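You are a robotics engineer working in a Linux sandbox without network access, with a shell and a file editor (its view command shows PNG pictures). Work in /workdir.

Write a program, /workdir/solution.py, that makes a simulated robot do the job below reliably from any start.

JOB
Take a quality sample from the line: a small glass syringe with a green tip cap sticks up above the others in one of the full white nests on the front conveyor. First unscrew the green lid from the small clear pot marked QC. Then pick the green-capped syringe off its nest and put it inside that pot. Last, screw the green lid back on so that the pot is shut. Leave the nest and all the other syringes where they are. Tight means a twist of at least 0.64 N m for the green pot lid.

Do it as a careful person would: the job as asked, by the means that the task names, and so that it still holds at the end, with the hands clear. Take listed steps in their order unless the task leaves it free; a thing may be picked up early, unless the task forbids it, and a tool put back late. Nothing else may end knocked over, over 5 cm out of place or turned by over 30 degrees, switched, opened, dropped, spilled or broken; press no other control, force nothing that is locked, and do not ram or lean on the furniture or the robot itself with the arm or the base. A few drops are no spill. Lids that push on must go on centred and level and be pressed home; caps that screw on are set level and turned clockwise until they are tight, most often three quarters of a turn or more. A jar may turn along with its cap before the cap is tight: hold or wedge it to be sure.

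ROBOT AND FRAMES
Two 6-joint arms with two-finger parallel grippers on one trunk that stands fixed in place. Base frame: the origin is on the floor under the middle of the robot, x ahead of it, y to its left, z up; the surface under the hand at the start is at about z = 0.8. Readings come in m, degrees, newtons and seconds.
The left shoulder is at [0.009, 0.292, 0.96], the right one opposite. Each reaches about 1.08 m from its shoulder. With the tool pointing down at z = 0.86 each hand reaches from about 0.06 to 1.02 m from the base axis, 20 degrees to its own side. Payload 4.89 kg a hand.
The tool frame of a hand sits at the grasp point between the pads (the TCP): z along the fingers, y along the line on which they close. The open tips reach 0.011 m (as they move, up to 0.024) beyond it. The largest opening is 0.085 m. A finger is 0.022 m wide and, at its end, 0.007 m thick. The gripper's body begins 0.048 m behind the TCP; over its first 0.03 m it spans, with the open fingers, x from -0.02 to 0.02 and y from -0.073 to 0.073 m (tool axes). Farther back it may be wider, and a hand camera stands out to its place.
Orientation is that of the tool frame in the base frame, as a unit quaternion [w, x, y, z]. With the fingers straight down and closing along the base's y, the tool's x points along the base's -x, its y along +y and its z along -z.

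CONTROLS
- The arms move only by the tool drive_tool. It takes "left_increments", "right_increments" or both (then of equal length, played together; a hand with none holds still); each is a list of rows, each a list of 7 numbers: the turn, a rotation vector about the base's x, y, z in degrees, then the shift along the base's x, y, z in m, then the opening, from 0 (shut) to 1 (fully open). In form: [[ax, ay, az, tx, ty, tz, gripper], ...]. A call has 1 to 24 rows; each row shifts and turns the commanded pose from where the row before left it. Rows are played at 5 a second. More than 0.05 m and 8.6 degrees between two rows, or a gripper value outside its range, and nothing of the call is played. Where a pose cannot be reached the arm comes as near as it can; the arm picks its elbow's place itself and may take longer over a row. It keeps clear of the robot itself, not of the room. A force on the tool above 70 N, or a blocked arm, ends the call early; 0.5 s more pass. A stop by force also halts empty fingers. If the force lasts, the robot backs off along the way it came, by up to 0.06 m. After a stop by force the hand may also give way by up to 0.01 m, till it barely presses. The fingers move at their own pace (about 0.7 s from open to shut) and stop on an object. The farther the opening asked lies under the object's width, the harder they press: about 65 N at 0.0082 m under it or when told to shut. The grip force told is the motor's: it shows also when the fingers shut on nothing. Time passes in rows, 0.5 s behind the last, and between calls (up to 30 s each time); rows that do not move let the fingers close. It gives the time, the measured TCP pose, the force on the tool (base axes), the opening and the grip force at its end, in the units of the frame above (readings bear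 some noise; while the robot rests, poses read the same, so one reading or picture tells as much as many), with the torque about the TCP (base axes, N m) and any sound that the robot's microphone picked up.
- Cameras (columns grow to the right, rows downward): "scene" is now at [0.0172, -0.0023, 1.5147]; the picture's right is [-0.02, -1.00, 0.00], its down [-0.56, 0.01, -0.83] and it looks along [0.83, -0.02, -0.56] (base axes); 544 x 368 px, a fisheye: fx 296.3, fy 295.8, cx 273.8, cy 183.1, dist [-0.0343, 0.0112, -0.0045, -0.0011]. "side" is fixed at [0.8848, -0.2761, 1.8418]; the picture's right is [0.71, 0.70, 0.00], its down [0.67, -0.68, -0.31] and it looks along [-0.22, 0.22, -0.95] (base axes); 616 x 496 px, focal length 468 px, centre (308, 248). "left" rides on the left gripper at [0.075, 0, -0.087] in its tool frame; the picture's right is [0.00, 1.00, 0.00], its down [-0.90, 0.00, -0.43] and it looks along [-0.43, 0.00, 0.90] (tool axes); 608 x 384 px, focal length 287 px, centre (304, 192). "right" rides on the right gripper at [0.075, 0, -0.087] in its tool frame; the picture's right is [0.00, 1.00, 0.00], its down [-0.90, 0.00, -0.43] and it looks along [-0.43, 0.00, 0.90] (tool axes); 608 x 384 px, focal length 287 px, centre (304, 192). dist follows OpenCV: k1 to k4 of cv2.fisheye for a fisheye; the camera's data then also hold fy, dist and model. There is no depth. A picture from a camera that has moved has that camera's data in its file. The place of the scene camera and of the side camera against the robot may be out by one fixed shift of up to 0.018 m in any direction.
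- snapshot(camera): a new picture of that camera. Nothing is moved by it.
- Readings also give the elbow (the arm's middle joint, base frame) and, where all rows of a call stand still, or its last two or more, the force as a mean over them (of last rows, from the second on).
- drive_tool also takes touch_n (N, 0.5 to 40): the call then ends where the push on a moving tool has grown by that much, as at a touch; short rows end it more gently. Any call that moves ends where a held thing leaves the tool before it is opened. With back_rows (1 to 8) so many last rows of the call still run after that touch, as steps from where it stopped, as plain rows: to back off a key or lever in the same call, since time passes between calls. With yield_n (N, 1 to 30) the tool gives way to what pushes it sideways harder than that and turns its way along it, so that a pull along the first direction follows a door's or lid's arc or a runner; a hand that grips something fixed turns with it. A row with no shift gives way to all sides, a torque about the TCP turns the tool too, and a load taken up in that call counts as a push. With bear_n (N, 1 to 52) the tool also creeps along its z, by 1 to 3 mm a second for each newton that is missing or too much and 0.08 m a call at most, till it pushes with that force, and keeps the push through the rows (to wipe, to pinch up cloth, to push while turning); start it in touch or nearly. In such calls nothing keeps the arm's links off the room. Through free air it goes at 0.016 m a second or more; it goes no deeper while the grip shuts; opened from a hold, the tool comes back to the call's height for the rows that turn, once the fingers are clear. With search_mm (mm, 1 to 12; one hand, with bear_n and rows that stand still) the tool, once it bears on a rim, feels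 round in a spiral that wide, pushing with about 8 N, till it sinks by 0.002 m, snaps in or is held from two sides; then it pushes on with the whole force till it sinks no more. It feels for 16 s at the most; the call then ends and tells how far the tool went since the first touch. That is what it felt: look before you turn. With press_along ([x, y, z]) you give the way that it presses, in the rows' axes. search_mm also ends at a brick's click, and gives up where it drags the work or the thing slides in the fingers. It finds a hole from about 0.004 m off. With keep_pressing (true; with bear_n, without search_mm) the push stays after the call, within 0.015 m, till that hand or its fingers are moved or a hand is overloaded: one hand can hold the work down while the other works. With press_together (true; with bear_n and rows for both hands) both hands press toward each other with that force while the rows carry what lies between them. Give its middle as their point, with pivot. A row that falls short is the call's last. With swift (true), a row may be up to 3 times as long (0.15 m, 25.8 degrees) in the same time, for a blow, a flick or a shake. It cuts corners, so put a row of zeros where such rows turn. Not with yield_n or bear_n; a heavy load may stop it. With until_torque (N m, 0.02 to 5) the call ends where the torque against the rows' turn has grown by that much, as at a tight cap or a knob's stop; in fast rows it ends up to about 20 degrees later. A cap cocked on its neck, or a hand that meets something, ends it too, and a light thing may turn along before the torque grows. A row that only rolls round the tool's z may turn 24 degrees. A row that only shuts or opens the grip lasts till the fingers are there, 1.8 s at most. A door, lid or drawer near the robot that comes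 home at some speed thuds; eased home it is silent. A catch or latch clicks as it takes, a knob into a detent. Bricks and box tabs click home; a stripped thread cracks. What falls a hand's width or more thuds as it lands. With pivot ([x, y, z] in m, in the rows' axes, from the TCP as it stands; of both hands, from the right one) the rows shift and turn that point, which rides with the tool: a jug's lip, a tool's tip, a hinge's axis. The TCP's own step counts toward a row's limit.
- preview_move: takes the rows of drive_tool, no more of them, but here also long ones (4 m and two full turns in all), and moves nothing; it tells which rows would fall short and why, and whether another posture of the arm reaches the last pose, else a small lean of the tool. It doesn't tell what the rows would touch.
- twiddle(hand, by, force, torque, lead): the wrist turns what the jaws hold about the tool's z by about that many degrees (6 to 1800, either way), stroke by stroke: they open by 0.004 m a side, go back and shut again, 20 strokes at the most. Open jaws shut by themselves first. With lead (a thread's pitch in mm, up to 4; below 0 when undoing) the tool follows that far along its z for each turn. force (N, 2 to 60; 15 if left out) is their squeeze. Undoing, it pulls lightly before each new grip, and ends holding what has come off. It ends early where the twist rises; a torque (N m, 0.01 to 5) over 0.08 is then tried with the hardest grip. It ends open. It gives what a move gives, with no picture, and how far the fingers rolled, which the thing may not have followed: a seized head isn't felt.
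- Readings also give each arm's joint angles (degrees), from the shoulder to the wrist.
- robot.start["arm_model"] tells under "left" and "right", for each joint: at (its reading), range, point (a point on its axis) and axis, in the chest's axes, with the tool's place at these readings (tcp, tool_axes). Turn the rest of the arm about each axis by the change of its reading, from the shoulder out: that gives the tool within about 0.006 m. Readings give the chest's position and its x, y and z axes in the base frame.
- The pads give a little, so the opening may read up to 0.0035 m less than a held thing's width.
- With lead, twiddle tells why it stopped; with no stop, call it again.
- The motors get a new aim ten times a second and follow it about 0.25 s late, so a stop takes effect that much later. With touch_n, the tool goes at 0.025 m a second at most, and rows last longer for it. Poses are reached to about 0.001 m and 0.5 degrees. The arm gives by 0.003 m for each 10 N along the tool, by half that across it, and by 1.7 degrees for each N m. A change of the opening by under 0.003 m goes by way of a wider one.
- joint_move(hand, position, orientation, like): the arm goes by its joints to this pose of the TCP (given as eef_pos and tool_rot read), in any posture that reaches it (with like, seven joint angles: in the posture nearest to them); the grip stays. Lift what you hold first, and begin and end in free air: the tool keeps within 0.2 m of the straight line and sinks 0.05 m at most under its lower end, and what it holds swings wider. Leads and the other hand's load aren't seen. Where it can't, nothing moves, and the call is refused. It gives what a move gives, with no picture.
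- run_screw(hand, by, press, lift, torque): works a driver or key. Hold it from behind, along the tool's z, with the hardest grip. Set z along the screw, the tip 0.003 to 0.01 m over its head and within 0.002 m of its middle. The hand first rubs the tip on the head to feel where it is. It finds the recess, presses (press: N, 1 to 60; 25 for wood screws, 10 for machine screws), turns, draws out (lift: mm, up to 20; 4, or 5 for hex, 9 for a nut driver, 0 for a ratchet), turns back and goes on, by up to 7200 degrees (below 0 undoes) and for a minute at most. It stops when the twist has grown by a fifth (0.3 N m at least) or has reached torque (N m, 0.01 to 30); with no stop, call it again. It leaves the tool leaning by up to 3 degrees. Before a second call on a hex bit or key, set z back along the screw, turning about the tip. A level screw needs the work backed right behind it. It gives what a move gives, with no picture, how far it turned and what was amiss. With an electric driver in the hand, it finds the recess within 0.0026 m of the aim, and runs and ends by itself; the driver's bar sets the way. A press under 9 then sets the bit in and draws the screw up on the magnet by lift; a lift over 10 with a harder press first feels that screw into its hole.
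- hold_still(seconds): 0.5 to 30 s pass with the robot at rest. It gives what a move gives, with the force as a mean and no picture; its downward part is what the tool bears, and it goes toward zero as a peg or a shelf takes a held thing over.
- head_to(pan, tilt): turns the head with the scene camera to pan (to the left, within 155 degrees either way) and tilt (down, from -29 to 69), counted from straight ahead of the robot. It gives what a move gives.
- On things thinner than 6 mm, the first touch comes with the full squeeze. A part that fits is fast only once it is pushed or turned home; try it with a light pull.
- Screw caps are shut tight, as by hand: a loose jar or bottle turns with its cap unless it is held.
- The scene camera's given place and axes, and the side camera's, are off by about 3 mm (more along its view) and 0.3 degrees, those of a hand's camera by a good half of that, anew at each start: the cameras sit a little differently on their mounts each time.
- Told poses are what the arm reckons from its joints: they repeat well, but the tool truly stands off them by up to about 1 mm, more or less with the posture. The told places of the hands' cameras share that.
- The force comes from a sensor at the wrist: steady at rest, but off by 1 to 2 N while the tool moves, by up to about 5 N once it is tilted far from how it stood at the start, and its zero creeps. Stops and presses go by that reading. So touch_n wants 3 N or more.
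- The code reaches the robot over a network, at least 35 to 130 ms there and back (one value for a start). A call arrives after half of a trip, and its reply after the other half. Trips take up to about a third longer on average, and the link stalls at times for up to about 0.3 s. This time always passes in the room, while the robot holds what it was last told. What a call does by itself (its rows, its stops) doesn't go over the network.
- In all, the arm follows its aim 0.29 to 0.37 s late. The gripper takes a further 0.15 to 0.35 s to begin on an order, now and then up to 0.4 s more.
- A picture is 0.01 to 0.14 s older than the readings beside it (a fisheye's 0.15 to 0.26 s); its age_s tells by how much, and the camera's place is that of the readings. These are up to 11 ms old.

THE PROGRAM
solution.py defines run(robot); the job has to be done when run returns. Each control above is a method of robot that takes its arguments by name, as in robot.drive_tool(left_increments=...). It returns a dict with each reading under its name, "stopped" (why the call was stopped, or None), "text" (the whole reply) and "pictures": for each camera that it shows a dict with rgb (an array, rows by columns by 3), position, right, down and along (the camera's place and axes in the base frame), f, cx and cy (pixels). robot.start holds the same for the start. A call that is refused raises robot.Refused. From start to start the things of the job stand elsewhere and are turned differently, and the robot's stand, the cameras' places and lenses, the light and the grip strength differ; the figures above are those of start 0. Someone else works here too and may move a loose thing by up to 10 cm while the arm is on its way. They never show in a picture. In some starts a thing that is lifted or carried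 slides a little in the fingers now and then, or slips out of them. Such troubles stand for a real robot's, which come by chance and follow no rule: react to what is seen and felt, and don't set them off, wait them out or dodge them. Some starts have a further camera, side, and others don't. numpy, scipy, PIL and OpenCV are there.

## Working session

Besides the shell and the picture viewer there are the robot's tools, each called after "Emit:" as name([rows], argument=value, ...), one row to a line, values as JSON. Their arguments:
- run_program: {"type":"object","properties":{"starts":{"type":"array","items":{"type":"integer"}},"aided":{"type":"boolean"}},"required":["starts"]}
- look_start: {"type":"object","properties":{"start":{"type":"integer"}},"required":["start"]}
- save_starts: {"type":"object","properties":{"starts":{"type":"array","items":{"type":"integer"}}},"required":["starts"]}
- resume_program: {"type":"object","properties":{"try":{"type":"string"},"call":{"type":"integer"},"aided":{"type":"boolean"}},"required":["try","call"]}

Start 0 reads:
t: 0.0
left_eef_pos: [0.4603, 0.1157, 1.196]
left_tool_rot: [0.0, 0.0, 1.0, 0.0]
left_force: [0.0, 0.0, 0.0]
left_ft_torque: [0.0, 0.0, 0.0]
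left_gripper_width: 0.0853
left_grasp_force: 0.2
left_joint angles: [21.8, -0.5, 0.0, 82.7, 82.2, 90.0, 21.8]
left_elbow: [0.054, 0.4148, 1.3851]
right_eef_pos: [0.6435, -0.3704, 1.0972]
right_tool_rot: [0.0, 0.0, 1.0, 0.0]
right_force: [0.0, 0.0, 0.0]
right_ft_torque: [0.0, 0.0, 0.0]
right_gripper_width: 0.0853
right_grasp_force: 0.0
right_joint angles: [-8.3, 10.9, 0.0, 84.7, 95.5, 90.0, -8.4]
right_elbow: [0.1399, -0.4249, 1.377]
chest position: [0.0, 0.0, 0.9599]
chest axes: [[1.0, -0.0002, 0.0], [0.0002, 1.0, 0.0], [0.0, 0.0, 1.0]]
head pan, tilt: [-1.3, 34.4]
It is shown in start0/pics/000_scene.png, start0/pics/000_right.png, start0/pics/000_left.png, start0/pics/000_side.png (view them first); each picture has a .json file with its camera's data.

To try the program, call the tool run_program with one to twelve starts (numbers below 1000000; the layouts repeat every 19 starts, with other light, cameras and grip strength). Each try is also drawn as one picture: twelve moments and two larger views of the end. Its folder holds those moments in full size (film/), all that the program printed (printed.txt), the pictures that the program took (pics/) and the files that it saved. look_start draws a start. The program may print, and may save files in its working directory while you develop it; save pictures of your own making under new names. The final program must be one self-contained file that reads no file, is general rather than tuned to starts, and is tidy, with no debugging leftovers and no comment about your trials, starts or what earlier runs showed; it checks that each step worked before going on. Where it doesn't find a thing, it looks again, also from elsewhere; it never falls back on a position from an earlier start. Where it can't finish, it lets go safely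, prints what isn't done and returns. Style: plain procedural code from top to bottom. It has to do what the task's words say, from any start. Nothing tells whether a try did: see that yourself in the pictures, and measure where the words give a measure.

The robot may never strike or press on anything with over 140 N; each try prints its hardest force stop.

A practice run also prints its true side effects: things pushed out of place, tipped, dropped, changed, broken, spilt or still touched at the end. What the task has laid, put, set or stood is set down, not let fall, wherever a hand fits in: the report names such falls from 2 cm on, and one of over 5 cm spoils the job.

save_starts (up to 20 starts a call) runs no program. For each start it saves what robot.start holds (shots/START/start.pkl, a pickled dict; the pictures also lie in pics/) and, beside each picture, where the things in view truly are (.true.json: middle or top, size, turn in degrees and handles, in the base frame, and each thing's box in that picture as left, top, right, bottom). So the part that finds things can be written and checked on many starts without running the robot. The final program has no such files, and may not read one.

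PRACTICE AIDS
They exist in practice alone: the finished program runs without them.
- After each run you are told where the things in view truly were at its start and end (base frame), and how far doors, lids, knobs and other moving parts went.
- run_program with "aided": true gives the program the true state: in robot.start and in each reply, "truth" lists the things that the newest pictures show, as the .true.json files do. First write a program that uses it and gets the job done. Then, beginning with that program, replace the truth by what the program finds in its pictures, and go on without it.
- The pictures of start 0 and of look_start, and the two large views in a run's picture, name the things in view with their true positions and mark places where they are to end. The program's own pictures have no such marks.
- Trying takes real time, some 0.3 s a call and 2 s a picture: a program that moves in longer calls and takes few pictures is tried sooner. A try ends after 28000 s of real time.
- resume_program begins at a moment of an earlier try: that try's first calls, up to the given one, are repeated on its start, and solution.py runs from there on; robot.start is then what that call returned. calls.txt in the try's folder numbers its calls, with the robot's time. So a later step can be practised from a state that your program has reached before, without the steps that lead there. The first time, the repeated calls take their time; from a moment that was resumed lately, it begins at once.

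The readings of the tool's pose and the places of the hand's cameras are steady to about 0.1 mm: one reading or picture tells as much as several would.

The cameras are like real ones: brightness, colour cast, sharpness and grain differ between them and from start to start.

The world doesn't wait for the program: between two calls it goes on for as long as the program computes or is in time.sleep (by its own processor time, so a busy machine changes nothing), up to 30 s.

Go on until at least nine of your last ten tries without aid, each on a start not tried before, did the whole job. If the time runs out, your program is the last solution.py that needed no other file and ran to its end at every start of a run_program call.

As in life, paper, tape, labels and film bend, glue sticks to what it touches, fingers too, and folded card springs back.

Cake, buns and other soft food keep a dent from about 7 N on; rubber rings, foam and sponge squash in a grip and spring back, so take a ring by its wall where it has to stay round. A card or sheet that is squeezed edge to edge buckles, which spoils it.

```bash
cd /workdir; ls -laR . | head -50; cat start0/pics/*.json; nproc; free -g; python3 -c "import cv2, numpy, scipy; print(cv2.__version__, numpy.__version__, scipy.__version__)"
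```

```text
.:
total 16
drwxr-xr-x  4 agent agent 4096 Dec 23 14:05 .
drwxr-xr-x 22 root  root  4096 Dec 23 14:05 ..
drwxr-xr-x  2 agent agent 4096 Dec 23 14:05 pics
drwxr-xr-x  3 agent agent 4096 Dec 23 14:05 start0

./pics:
total 8
drwxr-xr-x 2 agent agent 4096 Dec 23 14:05 .
drwxr-xr-x 4 agent agent 4096 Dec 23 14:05 ..

./start0:
total 12
drwxr-xr-x 3 agent agent 4096 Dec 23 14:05 .
drwxr-xr-x 4 agent agent 4096 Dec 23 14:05 ..
drwxr-xr-x 2 agent agent 4096 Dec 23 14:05 pics

./start0/pics:
total 1496
drwxr-xr-x 2 agent agent   4096 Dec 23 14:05 .
drwxr-xr-x 3 agent agent   4096 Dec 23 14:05 ..
-rw-r--r-- 1 agent agent    190 Jan  1  1970 000_left.json
-rw-r--r-- 1 agent agent 322735 Jan  1  1970 000_left.png
-rw-r--r-- 1 agent agent    189 Jan  1  1970 000_right.json
-rw-r--r-- 1 agent agent 359668 Jan  1  1970 000_right.png
-rw-r--r-- 1 agent agent    278 Jan  1  1970 000_scene.json
-rw-r--r-- 1 agent agent 341255 Jan  1  1970 000_scene.png
-rw-r--r-- 1 agent agent    198 Jan  1  1970 000_side.json
-rw-r--r-- 1 agent agent 478783 Jan  1  1970 000_side.png
{"position": [0.3856, 0.1151, 1.2825], "right": [0.0002, 1.0, 0.0], "down": [0.9027, -0.0001, 0.4302], "along": [0.4302, -0.0, -0.9027], "f": 287.1, "cx": 304.0, "cy": 192.0, "age_s": 0.042}{"position": [0.5676, -0.3707, 1.1848], "right": [-0.001, 1.0, -0.0004], "down": [0.9028, 0.0011, 0.43], "along": [0.43, 0.0, -0.9028], "f": 287.1, "cx": 304.0, "cy": 192.0, "age_s": 0.039}{"position": [0.0172, -0.0023, 1.5147], "right": [-0.0228, -0.9997, 0.0], "down": [-0.5644, 0.0129, -0.8254], "along": [0.8252, -0.0188, -0.5645], "f": 296.3, "cx": 273.8, "cy": 183.1, "fy": 295.8, "dist": [-0.0343, 0.0112, -0.0045, -0.0011], "model": "fisheye", "age_s": 0.189}{"position": [0.8848, -0.2761, 1.8418], "right": [0.7126, 0.7016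, 0.0], "down": [0.6659, -0.6763, -0.3148], "along": [-0.2209, 0.2243, -0.9491], "f": 467.7, "cx": 308.0, "cy": 248.0, "age_s": 0.018}2
               total        used        free      shared  buff/cache   available
Mem:               3           0           3           0           0           3
Swap:              0           0           0
4.12.0 2.3.5 1.16.1
```

View /workdir/start0/pics/000_scene.png

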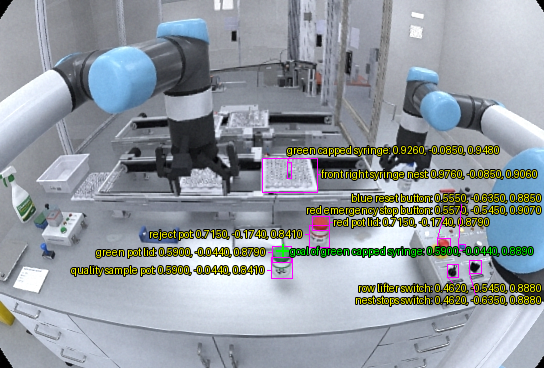

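View /workdir/start0/pics/000_right.png

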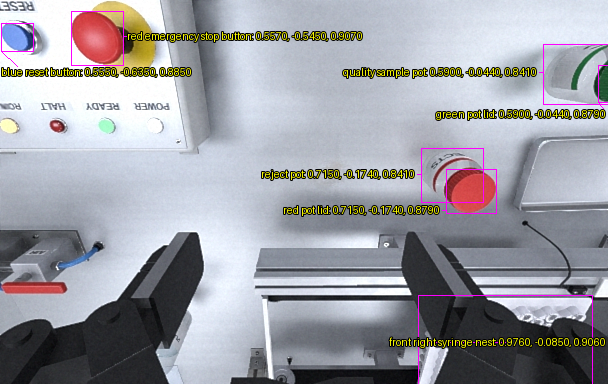

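View /workdir/start0/pics/000_left.png

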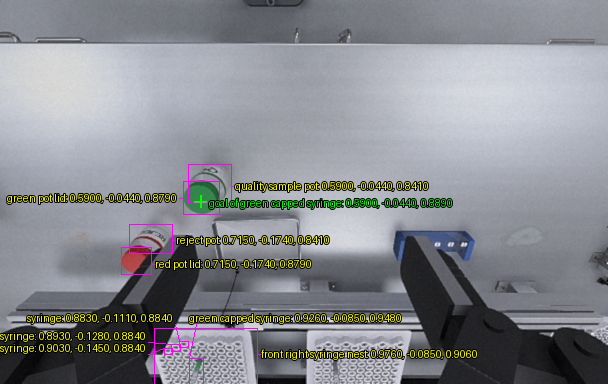

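View /workdir/start0/pics/000_side.png

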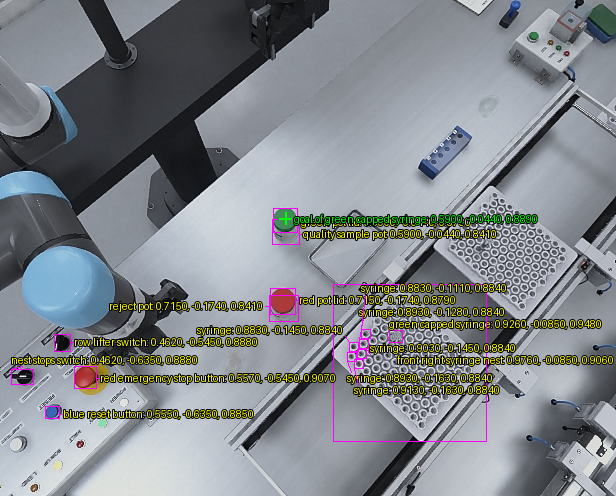

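Emit:
save_starts(starts=[0,1,2,3,4,5,6,7,8,9,10,11,12,13,14,15,16,17,18])

```text
shots/0: start.pkl, pics/000_scene.true.json, pics/000_right.true.json, pics/000_left.true.json, pics/000_side.true.json
shots/1: start.pkl, pics/000_scene.true.json, pics/000_right.true.json, pics/000_left.true.json, pics/000_side.true.json
shots/2: start.pkl, pics/000_scene.true.json, pics/000_right.true.json, pics/000_left.true.json, pics/000_side.true.json
shots/3: start.pkl, pics/000_scene.true.json, pics/000_right.true.json, pics/000_left.true.json, pics/000_side.true.json
shots/4: start.pkl, pics/000_scene.true.json, pics/000_right.true.json, pics/000_left.true.json, pics/000_side.true.json
shots/5: start.pkl, pics/000_scene.true.json, pics/000_right.true.json, pics/000_left.true.json, pics/000_side.true.json
shots/6: start.pkl, pics/000_scene.true.json, pics/000_right.true.json, pics/000_left.true.json, pics/000_side.true.json
shots/7: start.pkl, pics/000_scene.true.json, pics/000_right.true.json, pics/000_left.true.json, pics/000_side.true.json
shots/8: start.pkl, pics/000_scene.true.json, pics/000_right.true.json, pics/000_left.true.json, pics/000_side.true.json
shots/9: start.pkl, pics/000_scene.true.json, pics/000_right.true.json, pics/000_left.true.json, pics/000_side.true.json
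shots/10: start.pkl, pics/000_scene.true.json, pics/000_right.true.json, pics/000_left.true.json, pics/000_side.true.json
shots/11: start.pkl, pics/000_scene.true.json, pics/000_right.true.json, pics/000_left.true.json, pics/000_side.true.json
shots/12: start.pkl, pics/000_scene.true.json, pics/000_right.true.json, pics/000_left.true.json, pics/000_side.true.json
shots/13: start.pkl, pics/000_scene.true.json, pics/000_right.true.json, pics/000_left.true.json, pics/000_side.true.json
shots/14: start.pkl, pics/000_scene.true.json, pics/000_right.true.json, pics/000_left.true.json, pics/000_side.true.json
shots/15: start.pkl, pics/000_scene.true.json, pics/000_right.true.json, pics/000_left.true.json, pics/000_side.true.json
shots/16: start.pkl, pics/000_scene.true.json, pics/000_right.true.json, pics/000_left.true.json, pics/000_side.true.json
shots/17: start.pkl, pics/000_scene.true.json, pics/000_right.true.json, pics/000_left.true.json, pics/000_side.true.json
shots/18: start.pkl, pics/000_scene.true.json, pics/000_right.true.json, pics/000_left.true.json, pics/000_side.true.json
```

```bash
cd /workdir; ls shots/0 shots/0/pics; cat shots/0/pics/000_side.true.json; echo; python3 -c "
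import pickle
s=pickle.load(open('shots/0/start.pkl','rb'))
for k,v in s.items():
    if k!='pictures': print(k, repr(v))
for k,v in s['pictures'].items(): print(k,{a:(b if a!='rgb' else b.shape) for a,b in v.items()})
"
```

```text
shots/0:
pics
start.pkl

shots/0/pics:
000_left.json
000_left.png
000_left.true.json
000_right.json
000_right.png
000_right.true.json
000_scene.json
000_scene.png
000_scene.true.json
000_side.json
000_side.png
000_side.true.json
{"time_s": 0.0, "things": [{"name": "quality sample pot", "centre": [0.59, -0.044, 0.841], "size": [0.06, 0.06, 0.083], "yaw": -90.0, "tilt": 0, "foot_top_z": [0.8, 0.883], "box": [272, 219, 299, 244]}, {"name": "green capped syringe", "centre": [0.926, -0.085, 0.948], "size": [0.017, 0.017, 0.064], "yaw": -90.0, "tilt": 0, "foot_top_z": [0.916, 0.98], "box": [389, 330, 402, 342]}, {"name": "front right syringe nest", "centre": [0.976, -0.085, 0.906], "size": [0.2, 0.23, 0.017], "yaw": -90.0, "tilt": 0, "foot_top_z": [0.897, 0.914], "box": [333, 284, 486, 441]}, {"name": "red emergency stop button", "centre": [0.557, -0.545, 0.907], "handles": [[0.557, -0.545, 0.912]], "moves": "slides", "axis": [0.0, 0.0, -1.0], "now": 0.0, "shut_open": [0.0, 0.007], "box": [74, 366, 96, 388]}, {"name": "red pot lid", "centre": [0.715, -0.174, 0.879], "size": [0.051, 0.051, 0.015], "yaw": -90.0, "tilt": 0, "foot_top_z": [0.871, 0.886], "box": [270, 288, 295, 314]}, {"name": "row lifter switch", "centre": [0.462, -0.545, 0.888], "handles": [[0.462, -0.545, 0.894]], "moves": "turns", "axis": [0.0, 0.0, -1.0], "pivot": [0.462, -0.545, 0.875], "now": 45.0, "shut_open": [-45.0, 45.0], "box": [54, 334, 70, 351]}, {"name": "reject pot", "centre": [0.715, -0.174, 0.841], "size": [0.06, 0.06, 0.083], "yaw": -90.0, "tilt": 0, "foot_top_z": [0.8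, 0.883], "box": [269, 295, 298, 321]}, {"name": "blue reset button", "centre": [0.555, -0.635, 0.885], "handles": [[0.555, -0.635, 0.888]], "moves": "slides", "axis": [0.0, 0.0, -1.0], "now": -0.0, "shut_open": [0.0, 0.004], "box": [45, 406, 59, 418]}, {"name": "green pot lid", "centre": [0.59, -0.044, 0.879], "size": [0.051, 0.051, 0.015], "yaw": -90.0, "tilt": 0, "foot_top_z": [0.871, 0.886], "box": [273, 208, 297, 232]}, {"name": "nest stops switch", "centre": [0.462, -0.635, 0.888], "handles": [[0.462, -0.635, 0.894]], "moves": "turns", "axis": [0.0, 0.0, -1.0], "pivot": [0.462, -0.635, 0.875], "now": -45.0, "shut_open": [-45.0, 45.0], "box": [11, 369, 33, 384]}, {"name": "syringe", "centre": [0.893, -0.163, 0.884], "size": [0.017, 0.017, 0.064], "yaw": -90.0, "tilt": 0, "foot_top_z": [0.852, 0.916], "box": [347, 352, 356, 361]}, {"name": "syringe", "centre": [0.883, -0.145, 0.884], "size": [0.017, 0.017, 0.064], "yaw": -90.0, "tilt": 0, "foot_top_z": [0.852, 0.916], "box": [349, 342, 358, 351]}, {"name": "syringe", "centre": [0.913, -0.163, 0.884], "size": [0.017, 0.017, 0.064], "yaw": -90.0, "tilt": 0, "foot_top_z": [0.852, 0.916], "box": [354, 359, 363, 368]}, {"name": "syringe", "centre": [0.903, -0.145, 0.884], "size": [0.017, 0.017, 0.064], "yaw": -90.0, "tilt": 0, "foot_top_z": [0.852, 0.916], "box": [357, 349, 366, 358]}, {"name": "syringe", "centre": [0.893, -0.128, 0.884], "size": [0.017, 0.017, 0.064], "yaw": -90.0, "tilt": 0, "foot_top_z": [0.852, 0.916], "box": [359, 339, 368, 348]}, {"name": "syringe", "centre": [0.883, -0.111, 0.884], "size": [0.017, 0.017, 0.064], "yaw": -90.0, "tilt": 0, "foot_top_z": [0.852, 0.916], "box": [361, 329, 370, 338]}]}
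stopped None
text 't: 0.0\nleft_eef_pos: [0.4603, 0.1157, 1.196]\nleft_tool_rot: [0.0, 0.0, 1.0, 0.0]\nleft_force: [0.0, 0.0, 0.0]\nleft_ft_torque: [0.0, 0.0, 0.0]\nleft_gripper_width: 0.0853\nleft_grasp_force: 0.2\nleft_joint angles: [21.8, -0.5, 0.0, 82.7, 82.2, 90.0, 21.8]\nleft_elbow: [0.054, 0.4148, 1.3851]\nright_eef_pos: [0.6435, -0.3704, 1.0972]\nright_tool_rot: [0.0, 0.0, 1.0, 0.0]\nright_force: [0.0, 0.0, 0.0]\nright_ft_torque: [0.0, 0.0, 0.0]\nright_gripper_width: 0.0853\nright_grasp_force: 0.0\nright_joint angles: [-8.3, 10.9, 0.0, 84.7, 95.5, 90.0, -8.4]\nright_elbow: [0.1399, -0.4249, 1.377]\nchest position: [0.0, 0.0, 0.9599]\nchest axes: [[1.0, -0.0002, 0.0], [0.0002, 1.0, 0.0], [0.0, 0.0, 1.0]]\nhead pan, tilt: [-1.3, 34.4]'
t 0.0
left_eef_pos [0.4603, 0.1157, 1.196]
left_tool_rot [0.0, 0.0, 1.0, 0.0]
left_force [0.0, 0.0, 0.0]
left_ft_torque [0.0, 0.0, 0.0]
left_gripper_width 0.0853
left_grasp_force 0.2
left_joint angles [21.8, -0.5, 0.0, 82.7, 82.2, 90.0, 21.8]
left_elbow [0.054, 0.4148, 1.3851]
right_eef_pos [0.6435, -0.3704, 1.0972]
right_tool_rot [0.0, 0.0, 1.0, 0.0]
right_force [0.0, 0.0, 0.0]
right_ft_torque [0.0, 0.0, 0.0]
right_gripper_width 0.0853
right_grasp_force 0.0
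right_joint angles [-8.3, 10.9, 0.0, 84.7, 95.5, 90.0, -8.4]
right_elbow [0.1399, -0.4249, 1.377]
chest position [0.0, 0.0, 0.9599]
chest axes [[1.0, -0.0002, 0.0], [0.0002, 1.0, 0.0], [0.0, 0.0, 1.0]]
head pan, tilt [-1.3, 34.4]
arm_model {'left': {'at': [21.78, -0.49, 0.0, 82.7, 82.18, 90.02, 21.76], 'range': [[-170.0, 170.0], [-95.0, 112.0], [0.0, 0.0], [2.0, 164.0], [-66.0, 273.0], [-170.0, 170.0], [-175.0, 175.0]], 'point': [[0.06, 0.42, 0.0], [0.0088, 0.2919, 0.0], [0.0088, 0.2919, 0.0], [0.054, 0.4149, 0.425], [0.4146, 0.2707, 0.4782], [0.3675, 0.1528, 0.4782], [0.4604, 0.1158, 0.3781]], 'axis': [[0.0, 0.0, -1.0], [0.3711, 0.9286, 0.0], [0.0, 0.0, 0.0], [0.3711, 0.9286, 0.0], [-0.3711, -0.9286, 0.0], [0.9286, -0.3711, -0.0005], [0.0003, -0.0005, 1.0]], 'slides': [False, False, False, False, False, False, False], 'tcp': [0.4603, 0.1158, 0.2361], 'tool_axes': [[-1.0, 0.0004, 0.0003], [0.0004, 1.0, 0.0005], [-0.0003, 0.0005, -1.0]]}, 'right': {'at': [-8.34, 10.86, 0.0, 84.7, 95.53, 90.03, -8.39], 'range': [[-170.0, 170.0], [-95.0, 112.0], [0.0, 0.0], [2.0, 164.0], [-66.0, 273.0], [-170.0, 170.0], [-175.0, 175.0]], 'point': [[0.06, -0.42, 0.0], [0.08, -0.2835, 0.0], [0.08, -0.2835, 0.0], [0.1402, -0.4247, 0.4174], [0.5262, -0.4813, 0.3794], [0.5447, -0.3556, 0.3794], [0.6435, -0.3701, 0.2794]], 'axis': [[0.0, 0.0, 1.0], [0.145, 0.9894, 0.0], [0.0, 0.0, 0.0], [0.145, 0.9894, 0.0], [-0.145, -0.9894, 0.0], [-0.9894, 0.145, 0.0006], [-0.0006, -0.0005, -1.0]], 'slides': [False, False, False, False, False, False, False], 'tcp': [0.6435, -0.3702, 0.1373], 'tool_axes': [[-1.0, -0.001, 0.0006], [-0.001, 1.0, -0.0005], [-0.0006, -0.0005, -1.0]]}}
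scene {'position': array([ 0.0172, -0.0023,  1.5147]), 'right': array([-0.0228, -0.9997,  0.    ]), 'down': array([-0.5644,  0.0129, -0.8254]), 'along': array([ 0.8252, -0.0188, -0.5645]), 'f': 296.3, 'cx': 273.8, 'cy': 183.1, 'fy': 295.8, 'dist': array([-0.0343,  0.0112, -0.0045, -0.0011]), 'model': 'fisheye', 'age_s': 0.189, 'rgb': (368, 544, 3)}
right {'position': array([ 0.5676, -0.3707,  1.1848]), 'right': array([-1.e-03,  1.e+00, -4.e-04]), 'down': array([0.9028, 0.0011, 0.43  ]), 'along': array([ 0.43  ,  0.    , -0.9028]), 'f': 287.1, 'cx': 304.0, 'cy': 192.0, 'age_s': 0.039, 'rgb': (384, 608, 3)}
left {'position': array([0.3856, 0.1151, 1.2825]), 'right': array([2.e-04, 1.e+00, 0.e+00]), 'down': array([ 9.027e-01, -1.000e-04,  4.302e-01]), 'along': array([ 0.4302, -0.    , -0.9027]), 'f': 287.1, 'cx': 304.0, 'cy': 192.0, 'age_s': 0.042, 'rgb': (384, 608, 3)}
side {'position': array([ 0.8848, -0.2761,  1.8418]), 'right': array([0.7126, 0.7016, 0.    ]), 'down': array([ 0.6659, -0.6763, -0.3148]), 'along': array([-0.2209,  0.2243, -0.9491]), 'f': 467.7, 'cx': 308.0, 'cy': 248.0, 'age_s': 0.018, 'rgb': (496, 616, 3)}
```

```bash
cd /workdir; cat > dump.py <<'E'
import pickle, json, glob, sys
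for i in range(19):
    s=pickle.load(open(f'shots/{i}/start.pkl','rb'))
    T={}
    for f in glob.glob(f'shots/{i}/pics/*.true.json'):
        j=json.load(open(f))
        for t in (j if isinstance(j,list) else j.get('things',j)):
            T[t['name']]=t
    print(i, list(s['pictures']), s['left_eef_pos'], s['right_eef_pos'], s['chest position'], s['head pan, tilt'])
    for n,t in T.items():
        if n in('syringe',) or 'switch' in n or 'button' in n: continue
        print('    ',{k:v for k,v in t.items() if k!='box'})
E
python3 dump.py
```

```text
0 ['scene', 'right', 'left', 'side'] [0.4603, 0.1157, 1.196] [0.6435, -0.3704, 1.0972] [0.0, 0.0, 0.9599] [-1.3, 34.4]
     {'name': 'quality sample pot', 'centre': [0.59, -0.044, 0.841], 'size': [0.06, 0.06, 0.083], 'yaw': -90.0, 'tilt': 0, 'foot_top_z': [0.8, 0.883]}
     {'name': 'green capped syringe', 'centre': [0.926, -0.085, 0.948], 'size': [0.017, 0.017, 0.064], 'yaw': -90.0, 'tilt': 0, 'foot_top_z': [0.916, 0.98]}
     {'name': 'front right syringe nest', 'centre': [0.976, -0.085, 0.906], 'size': [0.2, 0.23, 0.017], 'yaw': -90.0, 'tilt': 0, 'foot_top_z': [0.897, 0.914]}
     {'name': 'red pot lid', 'centre': [0.715, -0.174, 0.879], 'size': [0.051, 0.051, 0.015], 'yaw': -90.0, 'tilt': 0, 'foot_top_z': [0.871, 0.886]}
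     {'name': 'reject pot', 'centre': [0.715, -0.174, 0.841], 'size': [0.06, 0.06, 0.083], 'yaw': -90.0, 'tilt': 0, 'foot_top_z': [0.8, 0.883]}
     {'name': 'green pot lid', 'centre': [0.59, -0.044, 0.879], 'size': [0.051, 0.051, 0.015], 'yaw': -90.0, 'tilt': 0, 'foot_top_z': [0.871, 0.886]}
1 ['scene', 'right', 'left', 'side'] [0.5365, 0.2868, 1.1883] [0.5427, -0.1415, 1.1622] [0.0001, -0.0002, 0.9599] [16.8, 45.1]
     {'name': 'quality sample pot', 'centre': [0.54, 0.103, 0.841], 'size': [0.06, 0.06, 0.083], 'yaw': -90.0, 'tilt': 0, 'foot_top_z': [0.8, 0.883]}
     {'name': 'green capped syringe', 'centre': [0.876, -0.085, 0.948], 'size': [0.017, 0.017, 0.064], 'yaw': -90.0, 'tilt': 0, 'foot_top_z': [0.916, 0.98]}
     {'name': 'front right syringe nest', 'centre': [0.926, -0.085, 0.906], 'size': [0.2, 0.23, 0.017], 'yaw': -90.0, 'tilt': 0, 'foot_top_z': [0.897, 0.914]}
     {'name': 'red pot lid', 'centre': [0.665, -0.027, 0.879], 'size': [0.051, 0.051, 0.015], 'yaw': -90.0, 'tilt': 0, 'foot_top_z': [0.871, 0.886]}
     {'name': 'green pot lid', 'centre': [0.54, 0.103, 0.879], 'size': [0.051, 0.051, 0.015], 'yaw': -90.0, 'tilt': 0, 'foot_top_z': [0.871, 0.886]}
     {'name': 'reject pot', 'centre': [0.665, -0.027, 0.841], 'size': [0.06, 0.06, 0.083], 'yaw': -90.0, 'tilt': 0, 'foot_top_z': [0.8, 0.883]}
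     {'name': 'blue sample rack', 'centre': [0.675, 0.37, 0.817], 'size': [0.14, 0.048, 0.035], 'yaw': -90.0, 'tilt': 0, 'foot_top_z': [0.8, 0.835]}
2 ['scene', 'right', 'left', 'side'] [0.603, 0.2611, 1.1493] [0.5014, -0.2504, 1.1977] [-0.0001, 0.0001, 0.9599] [-31.2, 60.6]
     {'name': 'quality sample pot', 'centre': [0.59, 0.004, 0.841], 'size': [0.06, 0.06, 0.083], 'yaw': -90.0, 'tilt': 0, 'foot_top_z': [0.8, 0.883]}
     {'name': 'green capped syringe', 'centre': [0.926, -0.085, 0.948], 'size': [0.017, 0.017, 0.064], 'yaw': -90.0, 'tilt': 0, 'foot_top_z': [0.916, 0.98]}
     {'name': 'front right syringe nest', 'centre': [0.976, -0.085, 0.906], 'size': [0.2, 0.23, 0.017], 'yaw': -90.0, 'tilt': 0, 'foot_top_z': [0.897, 0.914]}
     {'name': 'blue sample rack', 'centre': [0.725, 0.37, 0.817], 'size': [0.14, 0.048, 0.035], 'yaw': -90.0, 'tilt': 0, 'foot_top_z': [0.8, 0.835]}
     {'name': 'green pot lid', 'centre': [0.59, 0.004, 0.879], 'size': [0.051, 0.051, 0.015], 'yaw': -90.0, 'tilt': 0, 'foot_top_z': [0.871, 0.886]}
     {'name': 'grey capped syringe', 'centre': [0.935, 0.179, 0.948], 'size': [0.017, 0.017, 0.064], 'yaw': -90.0, 'tilt': 0, 'foot_top_z': [0.916, 0.98]}
3 ['scene', 'right', 'left', 'side'] [0.5297, 0.1826, 1.1255] [0.5424, -0.3096, 1.1828] [0.0, 0.0, 0.9601] [-2.1, 22.6]
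     {'name': 'quality sample pot', 'centre': [0.59, -0.109, 0.841], 'size': [0.06, 0.06, 0.083], 'yaw': -90.0, 'tilt': 0, 'foot_top_z': [0.8, 0.883]}
     {'name': 'green capped syringe', 'centre': [0.926, -0.085, 0.948], 'size': [0.017, 0.017, 0.064], 'yaw': -90.0, 'tilt': 0, 'foot_top_z': [0.916, 0.98]}
     {'name': 'front right syringe nest', 'centre': [0.976, -0.085, 0.906], 'size': [0.2, 0.23, 0.017], 'yaw': -90.0, 'tilt': 0, 'foot_top_z': [0.897, 0.914]}
     {'name': 'red pot lid', 'centre': [0.715, -0.239, 0.879], 'size': [0.051, 0.051, 0.015], 'yaw': -90.0, 'tilt': 0, 'foot_top_z': [0.871, 0.886]}
     {'name': 'green pot lid', 'centre': [0.59, -0.109, 0.879], 'size': [0.051, 0.051, 0.015], 'yaw': -90.0, 'tilt': 0, 'foot_top_z': [0.871, 0.886]}
     {'name': 'reject pot', 'centre': [0.715, -0.239, 0.841], 'size': [0.06, 0.06, 0.083], 'yaw': -90.0, 'tilt': 0, 'foot_top_z': [0.8, 0.883]}
     {'name': 'blue sample rack', 'centre': [0.725, 0.37, 0.817], 'size': [0.14, 0.048, 0.035], 'yaw': -90.0, 'tilt': 0, 'foot_top_z': [0.8, 0.835]}
     {'name': 'steel tray', 'centre': [0.722, -0.039, 0.809], 'size': [0.17, 0.11, 0.018], 'yaw': -88.0, 'tilt': 0, 'foot_top_z': [0.8, 0.818]}
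4 ['scene', 'right', 'left', 'side'] [0.63, 0.2471, 1.0985] [0.5122, -0.227, 1.15] [0.0, -0.0, 0.96] [-13.4, 63.3]
     {'name': 'quality sample pot', 'centre': [0.54, -0.035, 0.841], 'size': [0.06, 0.06, 0.083], 'yaw': -90.0, 'tilt': 0, 'foot_top_z': [0.8, 0.883]}
     {'name': 'green capped syringe', 'centre': [0.876, -0.085, 0.948], 'size': [0.017, 0.017, 0.064], 'yaw': -90.0, 'tilt': 0, 'foot_top_z': [0.916, 0.98]}
     {'name': 'front right syringe nest', 'centre': [0.926, -0.085, 0.906], 'size': [0.2, 0.23, 0.017], 'yaw': -90.0, 'tilt': 0, 'foot_top_z': [0.897, 0.914]}
     {'name': 'grey capped syringe', 'centre': [0.885, 0.179, 0.948], 'size': [0.017, 0.017, 0.064], 'yaw': -90.0, 'tilt': 0, 'foot_top_z': [0.916, 0.98]}
     {'name': 'blue sample rack', 'centre': [0.675, 0.37, 0.817], 'size': [0.14, 0.048, 0.035], 'yaw': -90.0, 'tilt': 0, 'foot_top_z': [0.8, 0.835]}
5 ['scene', 'right', 'left', 'side'] [0.5331, 0.1726, 1.1076] [0.4903, -0.2708, 1.1572] [0.0, -0.0, 0.9601] [-1.2, 49.2]
     {'name': 'quality sample pot', 'centre': [0.59, -0.062, 0.841], 'size': [0.06, 0.06, 0.083], 'yaw': -90.0, 'tilt': 0, 'foot_top_z': [0.8, 0.883]}
     {'name': 'green capped syringe', 'centre': [0.926, -0.035, 0.948], 'size': [0.017, 0.017, 0.064], 'yaw': -90.0, 'tilt': 0, 'foot_top_z': [0.916, 0.98]}
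     {'name': 'front right syringe nest', 'centre': [0.976, -0.035, 0.906], 'size': [0.2, 0.23, 0.017], 'yaw': -90.0, 'tilt': 0, 'foot_top_z': [0.897, 0.914]}
     {'name': 'green pot lid', 'centre': [0.59, -0.062, 0.879], 'size': [0.051, 0.051, 0.015], 'yaw': -90.0, 'tilt': 0, 'foot_top_z': [0.871, 0.886]}
     {'name': 'red pot lid', 'centre': [0.715, -0.192, 0.879], 'size': [0.051, 0.051, 0.015], 'yaw': -90.0, 'tilt': 0, 'foot_top_z': [0.871, 0.886]}
     {'name': 'steel tray', 'centre': [0.722, 0.008, 0.809], 'size': [0.17, 0.11, 0.018], 'yaw': -88.0, 'tilt': 0, 'foot_top_z': [0.8, 0.818]}
     {'name': 'reject pot', 'centre': [0.715, -0.192, 0.841], 'size': [0.06, 0.06, 0.083], 'yaw': -90.0, 'tilt': 0, 'foot_top_z': [0.8, 0.883]}
     {'name': 'blue sample rack', 'centre': [0.725, 0.42, 0.817], 'size': [0.14, 0.048, 0.035], 'yaw': -90.0, 'tilt': 0, 'foot_top_z': [0.8, 0.835]}
6 ['scene', 'right', 'left', 'side'] [0.5211, 0.2071, 1.1211] [0.546, -0.2583, 1.0985] [0.0, 0.0, 0.96] [1.5, 36.6]
     {'name': 'quality sample pot', 'centre': [0.498, 0.05, 0.841], 'size': [0.06, 0.06, 0.083], 'yaw': -90.0, 'tilt': 0, 'foot_top_z': [0.8, 0.883]}
     {'name': 'green capped syringe', 'centre': [0.976, -0.085, 0.948], 'size': [0.017, 0.017, 0.064], 'yaw': -90.0, 'tilt': 0, 'foot_top_z': [0.916, 0.98]}
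     {'name': 'front right syringe nest', 'centre': [1.026, -0.085, 0.906], 'size': [0.2, 0.23, 0.017], 'yaw': -90.0, 'tilt': 0, 'foot_top_z': [0.897, 0.914]}
     {'name': 'green pot lid', 'centre': [0.498, 0.05, 0.879], 'size': [0.051, 0.051, 0.015], 'yaw': -90.0, 'tilt': 0, 'foot_top_z': [0.871, 0.886]}
     {'name': 'red pot lid', 'centre': [0.623, -0.08, 0.879], 'size': [0.051, 0.051, 0.015], 'yaw': -90.0, 'tilt': 0, 'foot_top_z': [0.871, 0.886]}
     {'name': 'reject pot', 'centre': [0.623, -0.08, 0.841], 'size': [0.06, 0.06, 0.083], 'yaw': -90.0, 'tilt': 0, 'foot_top_z': [0.8, 0.883]}
     {'name': 'steel tray', 'centre': [0.63, 0.12, 0.809], 'size': [0.17, 0.11, 0.018], 'yaw': -88.0, 'tilt': 0, 'foot_top_z': [0.8, 0.818]}
     {'name': 'blue sample rack', 'centre': [0.775, 0.37, 0.817], 'size': [0.14, 0.048, 0.035], 'yaw': -90.0, 'tilt': 0, 'foot_top_z': [0.8, 0.835]}
7 ['scene', 'right', 'left', 'side'] [0.5004, 0.2531, 1.163] [0.5169, -0.217, 1.1476] [-0.0001, 0.0002, 0.96] [-17.8, 22.7]
     {'name': 'quality sample pot', 'centre': [0.54, 0.035, 0.841], 'size': [0.06, 0.06, 0.083], 'yaw': -90.0, 'tilt': 0, 'foot_top_z': [0.8, 0.883]}
     {'name': 'green capped syringe', 'centre': [0.876, -0.035, 0.948], 'size': [0.017, 0.017, 0.064], 'yaw': -90.0, 'tilt': 0, 'foot_top_z': [0.916, 0.98]}
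     {'name': 'front right syringe nest', 'centre': [0.926, -0.035, 0.906], 'size': [0.2, 0.23, 0.017], 'yaw': -90.0, 'tilt': 0, 'foot_top_z': [0.897, 0.914]}
     {'name': 'red pot lid', 'centre': [0.665, -0.095, 0.879], 'size': [0.051, 0.051, 0.015], 'yaw': -90.0, 'tilt': 0, 'foot_top_z': [0.871, 0.886]}
     {'name': 'green pot lid', 'centre': [0.54, 0.035, 0.879], 'size': [0.051, 0.051, 0.015], 'yaw': -90.0, 'tilt': 0, 'foot_top_z': [0.871, 0.886]}
     {'name': 'reject pot', 'centre': [0.665, -0.095, 0.841], 'size': [0.06, 0.06, 0.083], 'yaw': -90.0, 'tilt': 0, 'foot_top_z': [0.8, 0.883]}
     {'name': 'blue sample rack', 'centre': [0.675, 0.42, 0.817], 'size': [0.14, 0.048, 0.035], 'yaw': -90.0, 'tilt': 0, 'foot_top_z': [0.8, 0.835]}
     {'name': 'steel tray', 'centre': [0.672, 0.105, 0.809], 'size': [0.17, 0.11, 0.018], 'yaw': -88.0, 'tilt': 0, 'foot_top_z': [0.8, 0.818]}
8 ['scene', 'right', 'left', 'side'] [0.6307, 0.3556, 1.1316] [0.5016, -0.2517, 1.1448] [-0.0001, 0.0002, 0.9598] [13.3, 25.4]
     {'name': 'quality sample pot', 'centre': [0.54, 0.071, 0.841], 'size': [0.06, 0.06, 0.083], 'yaw': -90.0, 'tilt': 0, 'foot_top_z': [0.8, 0.883]}
     {'name': 'green capped syringe', 'centre': [0.876, -0.135, 0.948], 'size': [0.017, 0.017, 0.064], 'yaw': -90.0, 'tilt': 0, 'foot_top_z': [0.916, 0.98]}
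     {'name': 'front right syringe nest', 'centre': [0.926, -0.135, 0.906], 'size': [0.2, 0.23, 0.017], 'yaw': -90.0, 'tilt': 0, 'foot_top_z': [0.897, 0.914]}
     {'name': 'blue sample rack', 'centre': [0.675, 0.32, 0.817], 'size': [0.14, 0.048, 0.035], 'yaw': -90.0, 'tilt': 0, 'foot_top_z': [0.8, 0.835]}
     {'name': 'red pot lid', 'centre': [0.665, -0.059, 0.879], 'size': [0.051, 0.051, 0.015], 'yaw': -90.0, 'tilt': 0, 'foot_top_z': [0.871, 0.886]}
9 ['scene', 'right', 'left', 'side'] [0.5241, 0.198, 1.1987] [0.6015, -0.285, 1.1101] [0.0001, -0.0, 0.96] [-6.3, 28.3]
     {'name': 'quality sample pot', 'centre': [0.59, 0.034, 0.841], 'size': [0.06, 0.06, 0.083], 'yaw': -90.0, 'tilt': 0, 'foot_top_z': [0.8, 0.883]}
     {'name': 'green capped syringe', 'centre': [0.926, -0.035, 0.948], 'size': [0.017, 0.017, 0.064], 'yaw': -90.0, 'tilt': 0, 'foot_top_z': [0.916, 0.98]}
     {'name': 'front right syringe nest', 'centre': [0.976, -0.035, 0.906], 'size': [0.2, 0.23, 0.017], 'yaw': -90.0, 'tilt': 0, 'foot_top_z': [0.897, 0.914]}
     {'name': 'red pot lid', 'centre': [0.715, -0.096, 0.879], 'size': [0.051, 0.051, 0.015], 'yaw': -90.0, 'tilt': 0, 'foot_top_z': [0.871, 0.886]}
     {'name': 'reject pot', 'centre': [0.715, -0.096, 0.841], 'size': [0.06, 0.06, 0.083], 'yaw': -90.0, 'tilt': 0, 'foot_top_z': [0.8, 0.883]}
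     {'name': 'green pot lid', 'centre': [0.59, 0.034, 0.879], 'size': [0.051, 0.051, 0.015], 'yaw': -90.0, 'tilt': 0, 'foot_top_z': [0.871, 0.886]}
10 ['scene', 'right', 'left', 'side'] [0.5378, 0.1582, 1.1426] [0.6126, -0.2677, 1.1395] [0.0, 0.0001, 0.9601] [15.9, 39.6]
     {'name': 'quality sample pot', 'centre': [0.485, 0.0, 0.841], 'size': [0.06, 0.06, 0.083], 'yaw': -90.0, 'tilt': 0, 'foot_top_z': [0.8, 0.883]}
     {'name': 'green capped syringe', 'centre': [0.976, -0.135, 0.948], 'size': [0.017, 0.017, 0.064], 'yaw': -90.0, 'tilt': 0, 'foot_top_z': [0.916, 0.98]}
     {'name': 'front right syringe nest', 'centre': [1.026, -0.135, 0.906], 'size': [0.2, 0.23, 0.017], 'yaw': -90.0, 'tilt': 0, 'foot_top_z': [0.897, 0.914]}
     {'name': 'red pot lid', 'centre': [0.61, -0.13, 0.879], 'size': [0.051, 0.051, 0.015], 'yaw': -90.0, 'tilt': 0, 'foot_top_z': [0.871, 0.886]}
     {'name': 'green pot lid', 'centre': [0.485, 0.0, 0.879], 'size': [0.051, 0.051, 0.015], 'yaw': -90.0, 'tilt': 0, 'foot_top_z': [0.871, 0.886]}
     {'name': 'reject pot', 'centre': [0.61, -0.13, 0.841], 'size': [0.06, 0.06, 0.083], 'yaw': -90.0, 'tilt': 0, 'foot_top_z': [0.8, 0.883]}
     {'name': 'steel tray', 'centre': [0.617, 0.07, 0.809], 'size': [0.17, 0.11, 0.018], 'yaw': -88.0, 'tilt': 0, 'foot_top_z': [0.8, 0.818]}
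     {'name': 'blue sample rack', 'centre': [0.775, 0.32, 0.817], 'size': [0.14, 0.048, 0.035], 'yaw': -90.0, 'tilt': 0, 'foot_top_z': [0.8, 0.835]}
11 ['scene', 'right', 'left', 'side'] [0.5379, 0.3131, 1.098] [0.5185, -0.212, 1.1194] [0.0, -0.0001, 0.96] [24.3, 65.2]
     {'name': 'quality sample pot', 'centre': [0.54, 0.084, 0.841], 'size': [0.06, 0.06, 0.083], 'yaw': -90.0, 'tilt': 0, 'foot_top_z': [0.8, 0.883]}
     {'name': 'green capped syringe', 'centre': [0.876, -0.085, 0.948], 'size': [0.017, 0.017, 0.064], 'yaw': -90.0, 'tilt': 0, 'foot_top_z': [0.916, 0.98]}
     {'name': 'front right syringe nest', 'centre': [0.926, -0.085, 0.906], 'size': [0.2, 0.23, 0.017], 'yaw': -90.0, 'tilt': 0, 'foot_top_z': [0.897, 0.914]}
     {'name': 'green pot lid', 'centre': [0.54, 0.084, 0.879], 'size': [0.051, 0.051, 0.015], 'yaw': -90.0, 'tilt': 0, 'foot_top_z': [0.871, 0.886]}
     {'name': 'blue sample rack', 'centre': [0.675, 0.37, 0.817], 'size': [0.14, 0.048, 0.035], 'yaw': -90.0, 'tilt': 0, 'foot_top_z': [0.8, 0.835]}
     {'name': 'red pot lid', 'centre': [0.665, -0.046, 0.879], 'size': [0.051, 0.051, 0.015], 'yaw': -90.0, 'tilt': 0, 'foot_top_z': [0.871, 0.886]}
     {'name': 'steel tray', 'centre': [0.672, 0.154, 0.809], 'size': [0.17, 0.11, 0.018], 'yaw': -88.0, 'tilt': 0, 'foot_top_z': [0.8, 0.818]}
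     {'name': 'reject pot', 'centre': [0.665, -0.046, 0.841], 'size': [0.06, 0.06, 0.083], 'yaw': -90.0, 'tilt': 0, 'foot_top_z': [0.8, 0.883]}
12 ['scene', 'right', 'left', 'side'] [0.5956, 0.3241, 1.1239] [0.4574, -0.1258, 1.191] [0.0001, -0.0001, 0.96] [-6.1, 57.0]
     {'name': 'quality sample pot', 'centre': [0.59, 0.08, 0.841], 'size': [0.06, 0.06, 0.083], 'yaw': -90.0, 'tilt': 0, 'foot_top_z': [0.8, 0.883]}
     {'name': 'green capped syringe', 'centre': [0.926, -0.085, 0.948], 'size': [0.017, 0.017, 0.064], 'yaw': -90.0, 'tilt': 0, 'foot_top_z': [0.916, 0.98]}
     {'name': 'front right syringe nest', 'centre': [0.976, -0.085, 0.906], 'size': [0.2, 0.23, 0.017], 'yaw': -90.0, 'tilt': 0, 'foot_top_z': [0.897, 0.914]}
     {'name': 'blue sample rack', 'centre': [0.725, 0.37, 0.817], 'size': [0.14, 0.048, 0.035], 'yaw': -90.0, 'tilt': 0, 'foot_top_z': [0.8, 0.835]}
     {'name': 'green pot lid', 'centre': [0.59, 0.08, 0.879], 'size': [0.051, 0.051, 0.015], 'yaw': -90.0, 'tilt': 0, 'foot_top_z': [0.871, 0.886]}
     {'name': 'steel tray', 'centre': [0.722, 0.15, 0.809], 'size': [0.17, 0.11, 0.018], 'yaw': -88.0, 'tilt': 0, 'foot_top_z': [0.8, 0.818]}
13 ['scene', 'right', 'left', 'side'] [0.5376, 0.1587, 1.1641] [0.5043, -0.2445, 1.1423] [-0.0003, -0.0, 0.96] [17.6, 37.4]
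     {'name': 'quality sample pot', 'centre': [0.64, 0.015, 0.841], 'size': [0.06, 0.06, 0.083], 'yaw': -90.0, 'tilt': 0, 'foot_top_z': [0.8, 0.883]}
     {'name': 'green capped syringe', 'centre': [0.976, -0.085, 0.948], 'size': [0.017, 0.017, 0.064], 'yaw': -90.0, 'tilt': 0, 'foot_top_z': [0.916, 0.98]}
     {'name': 'front right syringe nest', 'centre': [1.026, -0.085, 0.906], 'size': [0.2, 0.23, 0.017], 'yaw': -90.0, 'tilt': 0, 'foot_top_z': [0.897, 0.914]}
     {'name': 'green pot lid', 'centre': [0.64, 0.015, 0.879], 'size': [0.051, 0.051, 0.015], 'yaw': -90.0, 'tilt': 0, 'foot_top_z': [0.871, 0.886]}
     {'name': 'red pot lid', 'centre': [0.765, -0.115, 0.879], 'size': [0.051, 0.051, 0.015], 'yaw': -90.0, 'tilt': 0, 'foot_top_z': [0.871, 0.886]}
     {'name': 'reject pot', 'centre': [0.765, -0.115, 0.841], 'size': [0.06, 0.06, 0.083], 'yaw': -90.0, 'tilt': 0, 'foot_top_z': [0.8, 0.883]}
     {'name': 'steel tray', 'centre': [0.772, 0.085, 0.809], 'size': [0.17, 0.11, 0.018], 'yaw': -88.0, 'tilt': 0, 'foot_top_z': [0.8, 0.818]}
14 ['scene', 'right', 'left', 'side'] [0.5498, 0.3155, 1.1322] [0.5162, -0.219, 1.1452] [0.0001, -0.0001, 0.9601] [-22.3, 62.2]
     {'name': 'quality sample pot', 'centre': [0.444, 0.05, 0.841], 'size': [0.06, 0.06, 0.083], 'yaw': -90.0, 'tilt': 0, 'foot_top_z': [0.8, 0.883]}
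     {'name': 'green capped syringe', 'centre': [0.926, -0.085, 0.948], 'size': [0.017, 0.017, 0.064], 'yaw': -90.0, 'tilt': 0, 'foot_top_z': [0.916, 0.98]}
     {'name': 'front right syringe nest', 'centre': [0.976, -0.085, 0.906], 'size': [0.2, 0.23, 0.017], 'yaw': -90.0, 'tilt': 0, 'foot_top_z': [0.897, 0.914]}
     {'name': 'red pot lid', 'centre': [0.569, -0.08, 0.879], 'size': [0.051, 0.051, 0.015], 'yaw': -90.0, 'tilt': 0, 'foot_top_z': [0.871, 0.886]}
     {'name': 'reject pot', 'centre': [0.569, -0.08, 0.841], 'size': [0.06, 0.06, 0.083], 'yaw': -90.0, 'tilt': 0, 'foot_top_z': [0.8, 0.883]}
     {'name': 'blue sample rack', 'centre': [0.725, 0.37, 0.817], 'size': [0.14, 0.048, 0.035], 'yaw': -90.0, 'tilt': 0, 'foot_top_z': [0.8, 0.835]}
     {'name': 'green pot lid', 'centre': [0.444, 0.05, 0.879], 'size': [0.051, 0.051, 0.015], 'yaw': -90.0, 'tilt': 0, 'foot_top_z': [0.871, 0.886]}
     {'name': 'steel tray', 'centre': [0.576, 0.12, 0.809], 'size': [0.17, 0.11, 0.018], 'yaw': -88.0, 'tilt': 0, 'foot_top_z': [0.8, 0.818]}
15 ['scene', 'right', 'left', 'side'] [0.5395, 0.1512, 1.0993] [0.5258, -0.366, 1.1088] [-0.0001, -0.0001, 0.9599] [-17.8, 54.9]
     {'name': 'quality sample pot', 'centre': [0.54, -0.104, 0.841], 'size': [0.06, 0.06, 0.083], 'yaw': -90.0, 'tilt': 0, 'foot_top_z': [0.8, 0.883]}
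     {'name': 'green capped syringe', 'centre': [0.876, -0.085, 0.948], 'size': [0.017, 0.017, 0.064], 'yaw': -90.0, 'tilt': 0, 'foot_top_z': [0.916, 0.98]}
     {'name': 'front right syringe nest', 'centre': [0.926, -0.085, 0.906], 'size': [0.2, 0.23, 0.017], 'yaw': -90.0, 'tilt': 0, 'foot_top_z': [0.897, 0.914]}
     {'name': 'red pot lid', 'centre': [0.665, -0.234, 0.879], 'size': [0.051, 0.051, 0.015], 'yaw': -90.0, 'tilt': 0, 'foot_top_z': [0.871, 0.886]}
     {'name': 'reject pot', 'centre': [0.665, -0.234, 0.841], 'size': [0.06, 0.06, 0.083], 'yaw': -90.0, 'tilt': 0, 'foot_top_z': [0.8, 0.883]}
     {'name': 'green pot lid', 'centre': [0.54, -0.104, 0.879], 'size': [0.051, 0.051, 0.015], 'yaw': -90.0, 'tilt': 0, 'foot_top_z': [0.871, 0.886]}
     {'name': 'steel tray', 'centre': [0.672, -0.034, 0.809], 'size': [0.17, 0.11, 0.018], 'yaw': -88.0, 'tilt': 0, 'foot_top_z': [0.8, 0.818]}
16 ['scene', 'right', 'left', 'side'] [0.5085, 0.2368, 1.164] [0.5039, -0.2437, 1.1036] [0.0001, -0.0001, 0.96] [-28.7, 63.6]
     {'name': 'quality sample pot', 'centre': [0.431, 0.0, 0.841], 'size': [0.06, 0.06, 0.083], 'yaw': -90.0, 'tilt': 0, 'foot_top_z': [0.8, 0.883]}
     {'name': 'green capped syringe', 'centre': [0.926, -0.135, 0.948], 'size': [0.017, 0.017, 0.064], 'yaw': -90.0, 'tilt': 0, 'foot_top_z': [0.916, 0.98]}
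     {'name': 'front right syringe nest', 'centre': [0.976, -0.135, 0.906], 'size': [0.2, 0.23, 0.017], 'yaw': -90.0, 'tilt': 0, 'foot_top_z': [0.897, 0.914]}
     {'name': 'red pot lid', 'centre': [0.556, -0.13, 0.879], 'size': [0.051, 0.051, 0.015], 'yaw': -90.0, 'tilt': 0, 'foot_top_z': [0.871, 0.886]}
     {'name': 'reject pot', 'centre': [0.556, -0.13, 0.841], 'size': [0.06, 0.06, 0.083], 'yaw': -90.0, 'tilt': 0, 'foot_top_z': [0.8, 0.883]}
     {'name': 'green pot lid', 'centre': [0.431, 0.0, 0.879], 'size': [0.051, 0.051, 0.015], 'yaw': -90.0, 'tilt': 0, 'foot_top_z': [0.871, 0.886]}
     {'name': 'steel tray', 'centre': [0.563, 0.07, 0.809], 'size': [0.17, 0.11, 0.018], 'yaw': -88.0, 'tilt': 0, 'foot_top_z': [0.8, 0.818]}
     {'name': 'blue sample rack', 'centre': [0.725, 0.32, 0.817], 'size': [0.14, 0.048, 0.035], 'yaw': -90.0, 'tilt': 0, 'foot_top_z': [0.8, 0.835]}
17 ['scene', 'right', 'left', 'side'] [0.5348, 0.1683, 1.11] [0.6353, -0.3516, 1.1172] [0.0, 0.0001, 0.9601] [14.3, 42.0]
     {'name': 'quality sample pot', 'centre': [0.59, -0.123, 0.841], 'size': [0.06, 0.06, 0.083], 'yaw': -90.0, 'tilt': 0, 'foot_top_z': [0.8, 0.883]}
     {'name': 'green capped syringe', 'centre': [0.926, -0.085, 0.948], 'size': [0.017, 0.017, 0.064], 'yaw': -90.0, 'tilt': 0, 'foot_top_z': [0.916, 0.98]}
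     {'name': 'front right syringe nest', 'centre': [0.976, -0.085, 0.906], 'size': [0.2, 0.23, 0.017], 'yaw': -90.0, 'tilt': 0, 'foot_top_z': [0.897, 0.914]}
     {'name': 'red pot lid', 'centre': [0.715, -0.253, 0.879], 'size': [0.051, 0.051, 0.015], 'yaw': -90.0, 'tilt': 0, 'foot_top_z': [0.871, 0.886]}
     {'name': 'reject pot', 'centre': [0.715, -0.253, 0.841], 'size': [0.06, 0.06, 0.083], 'yaw': -90.0, 'tilt': 0, 'foot_top_z': [0.8, 0.883]}
     {'name': 'green pot lid', 'centre': [0.59, -0.123, 0.879], 'size': [0.051, 0.051, 0.015], 'yaw': -90.0, 'tilt': 0, 'foot_top_z': [0.871, 0.886]}
     {'name': 'blue sample rack', 'centre': [0.725, 0.37, 0.817], 'size': [0.14, 0.048, 0.035], 'yaw': -90.0, 'tilt': 0, 'foot_top_z': [0.8, 0.835]}
18 ['scene', 'right', 'left', 'side'] [0.5562, 0.2922, 1.1011] [0.5595, -0.2501, 1.1732] [0.0001, 0.0, 0.96] [-19.0, 27.5]
     {'name': 'quality sample pot', 'centre': [0.459, 0.05, 0.841], 'size': [0.06, 0.06, 0.083], 'yaw': -90.0, 'tilt': 0, 'foot_top_z': [0.8, 0.883]}
     {'name': 'green capped syringe', 'centre': [0.926, -0.085, 0.948], 'size': [0.017, 0.017, 0.064], 'yaw': -90.0, 'tilt': 0, 'foot_top_z': [0.916, 0.98]}
     {'name': 'front right syringe nest', 'centre': [0.976, -0.085, 0.906], 'size': [0.2, 0.23, 0.017], 'yaw': -90.0, 'tilt': 0, 'foot_top_z': [0.897, 0.914]}
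     {'name': 'red pot lid', 'centre': [0.584, -0.08, 0.879], 'size': [0.051, 0.051, 0.015], 'yaw': -90.0, 'tilt': 0, 'foot_top_z': [0.871, 0.886]}
     {'name': 'blue sample rack', 'centre': [0.725, 0.37, 0.817], 'size': [0.14, 0.048, 0.035], 'yaw': -90.0, 'tilt': 0, 'foot_top_z': [0.8, 0.835]}
     {'name': 'green pot lid', 'centre': [0.459, 0.05, 0.879], 'size': [0.051, 0.051, 0.015], 'yaw': -90.0, 'tilt': 0, 'foot_top_z': [0.871, 0.886]}
     {'name': 'steel tray', 'centre': [0.591, 0.12, 0.809], 'size': [0.17, 0.11, 0.018], 'yaw': -88.0, 'tilt': 0, 'foot_top_z': [0.8, 0.818]}
     {'name': 'reject pot', 'centre': [0.584, -0.08, 0.841], 'size': [0.06, 0.06, 0.083], 'yaw': -90.0, 'tilt': 0, 'foot_top_z': [0.8, 0.883]}
```

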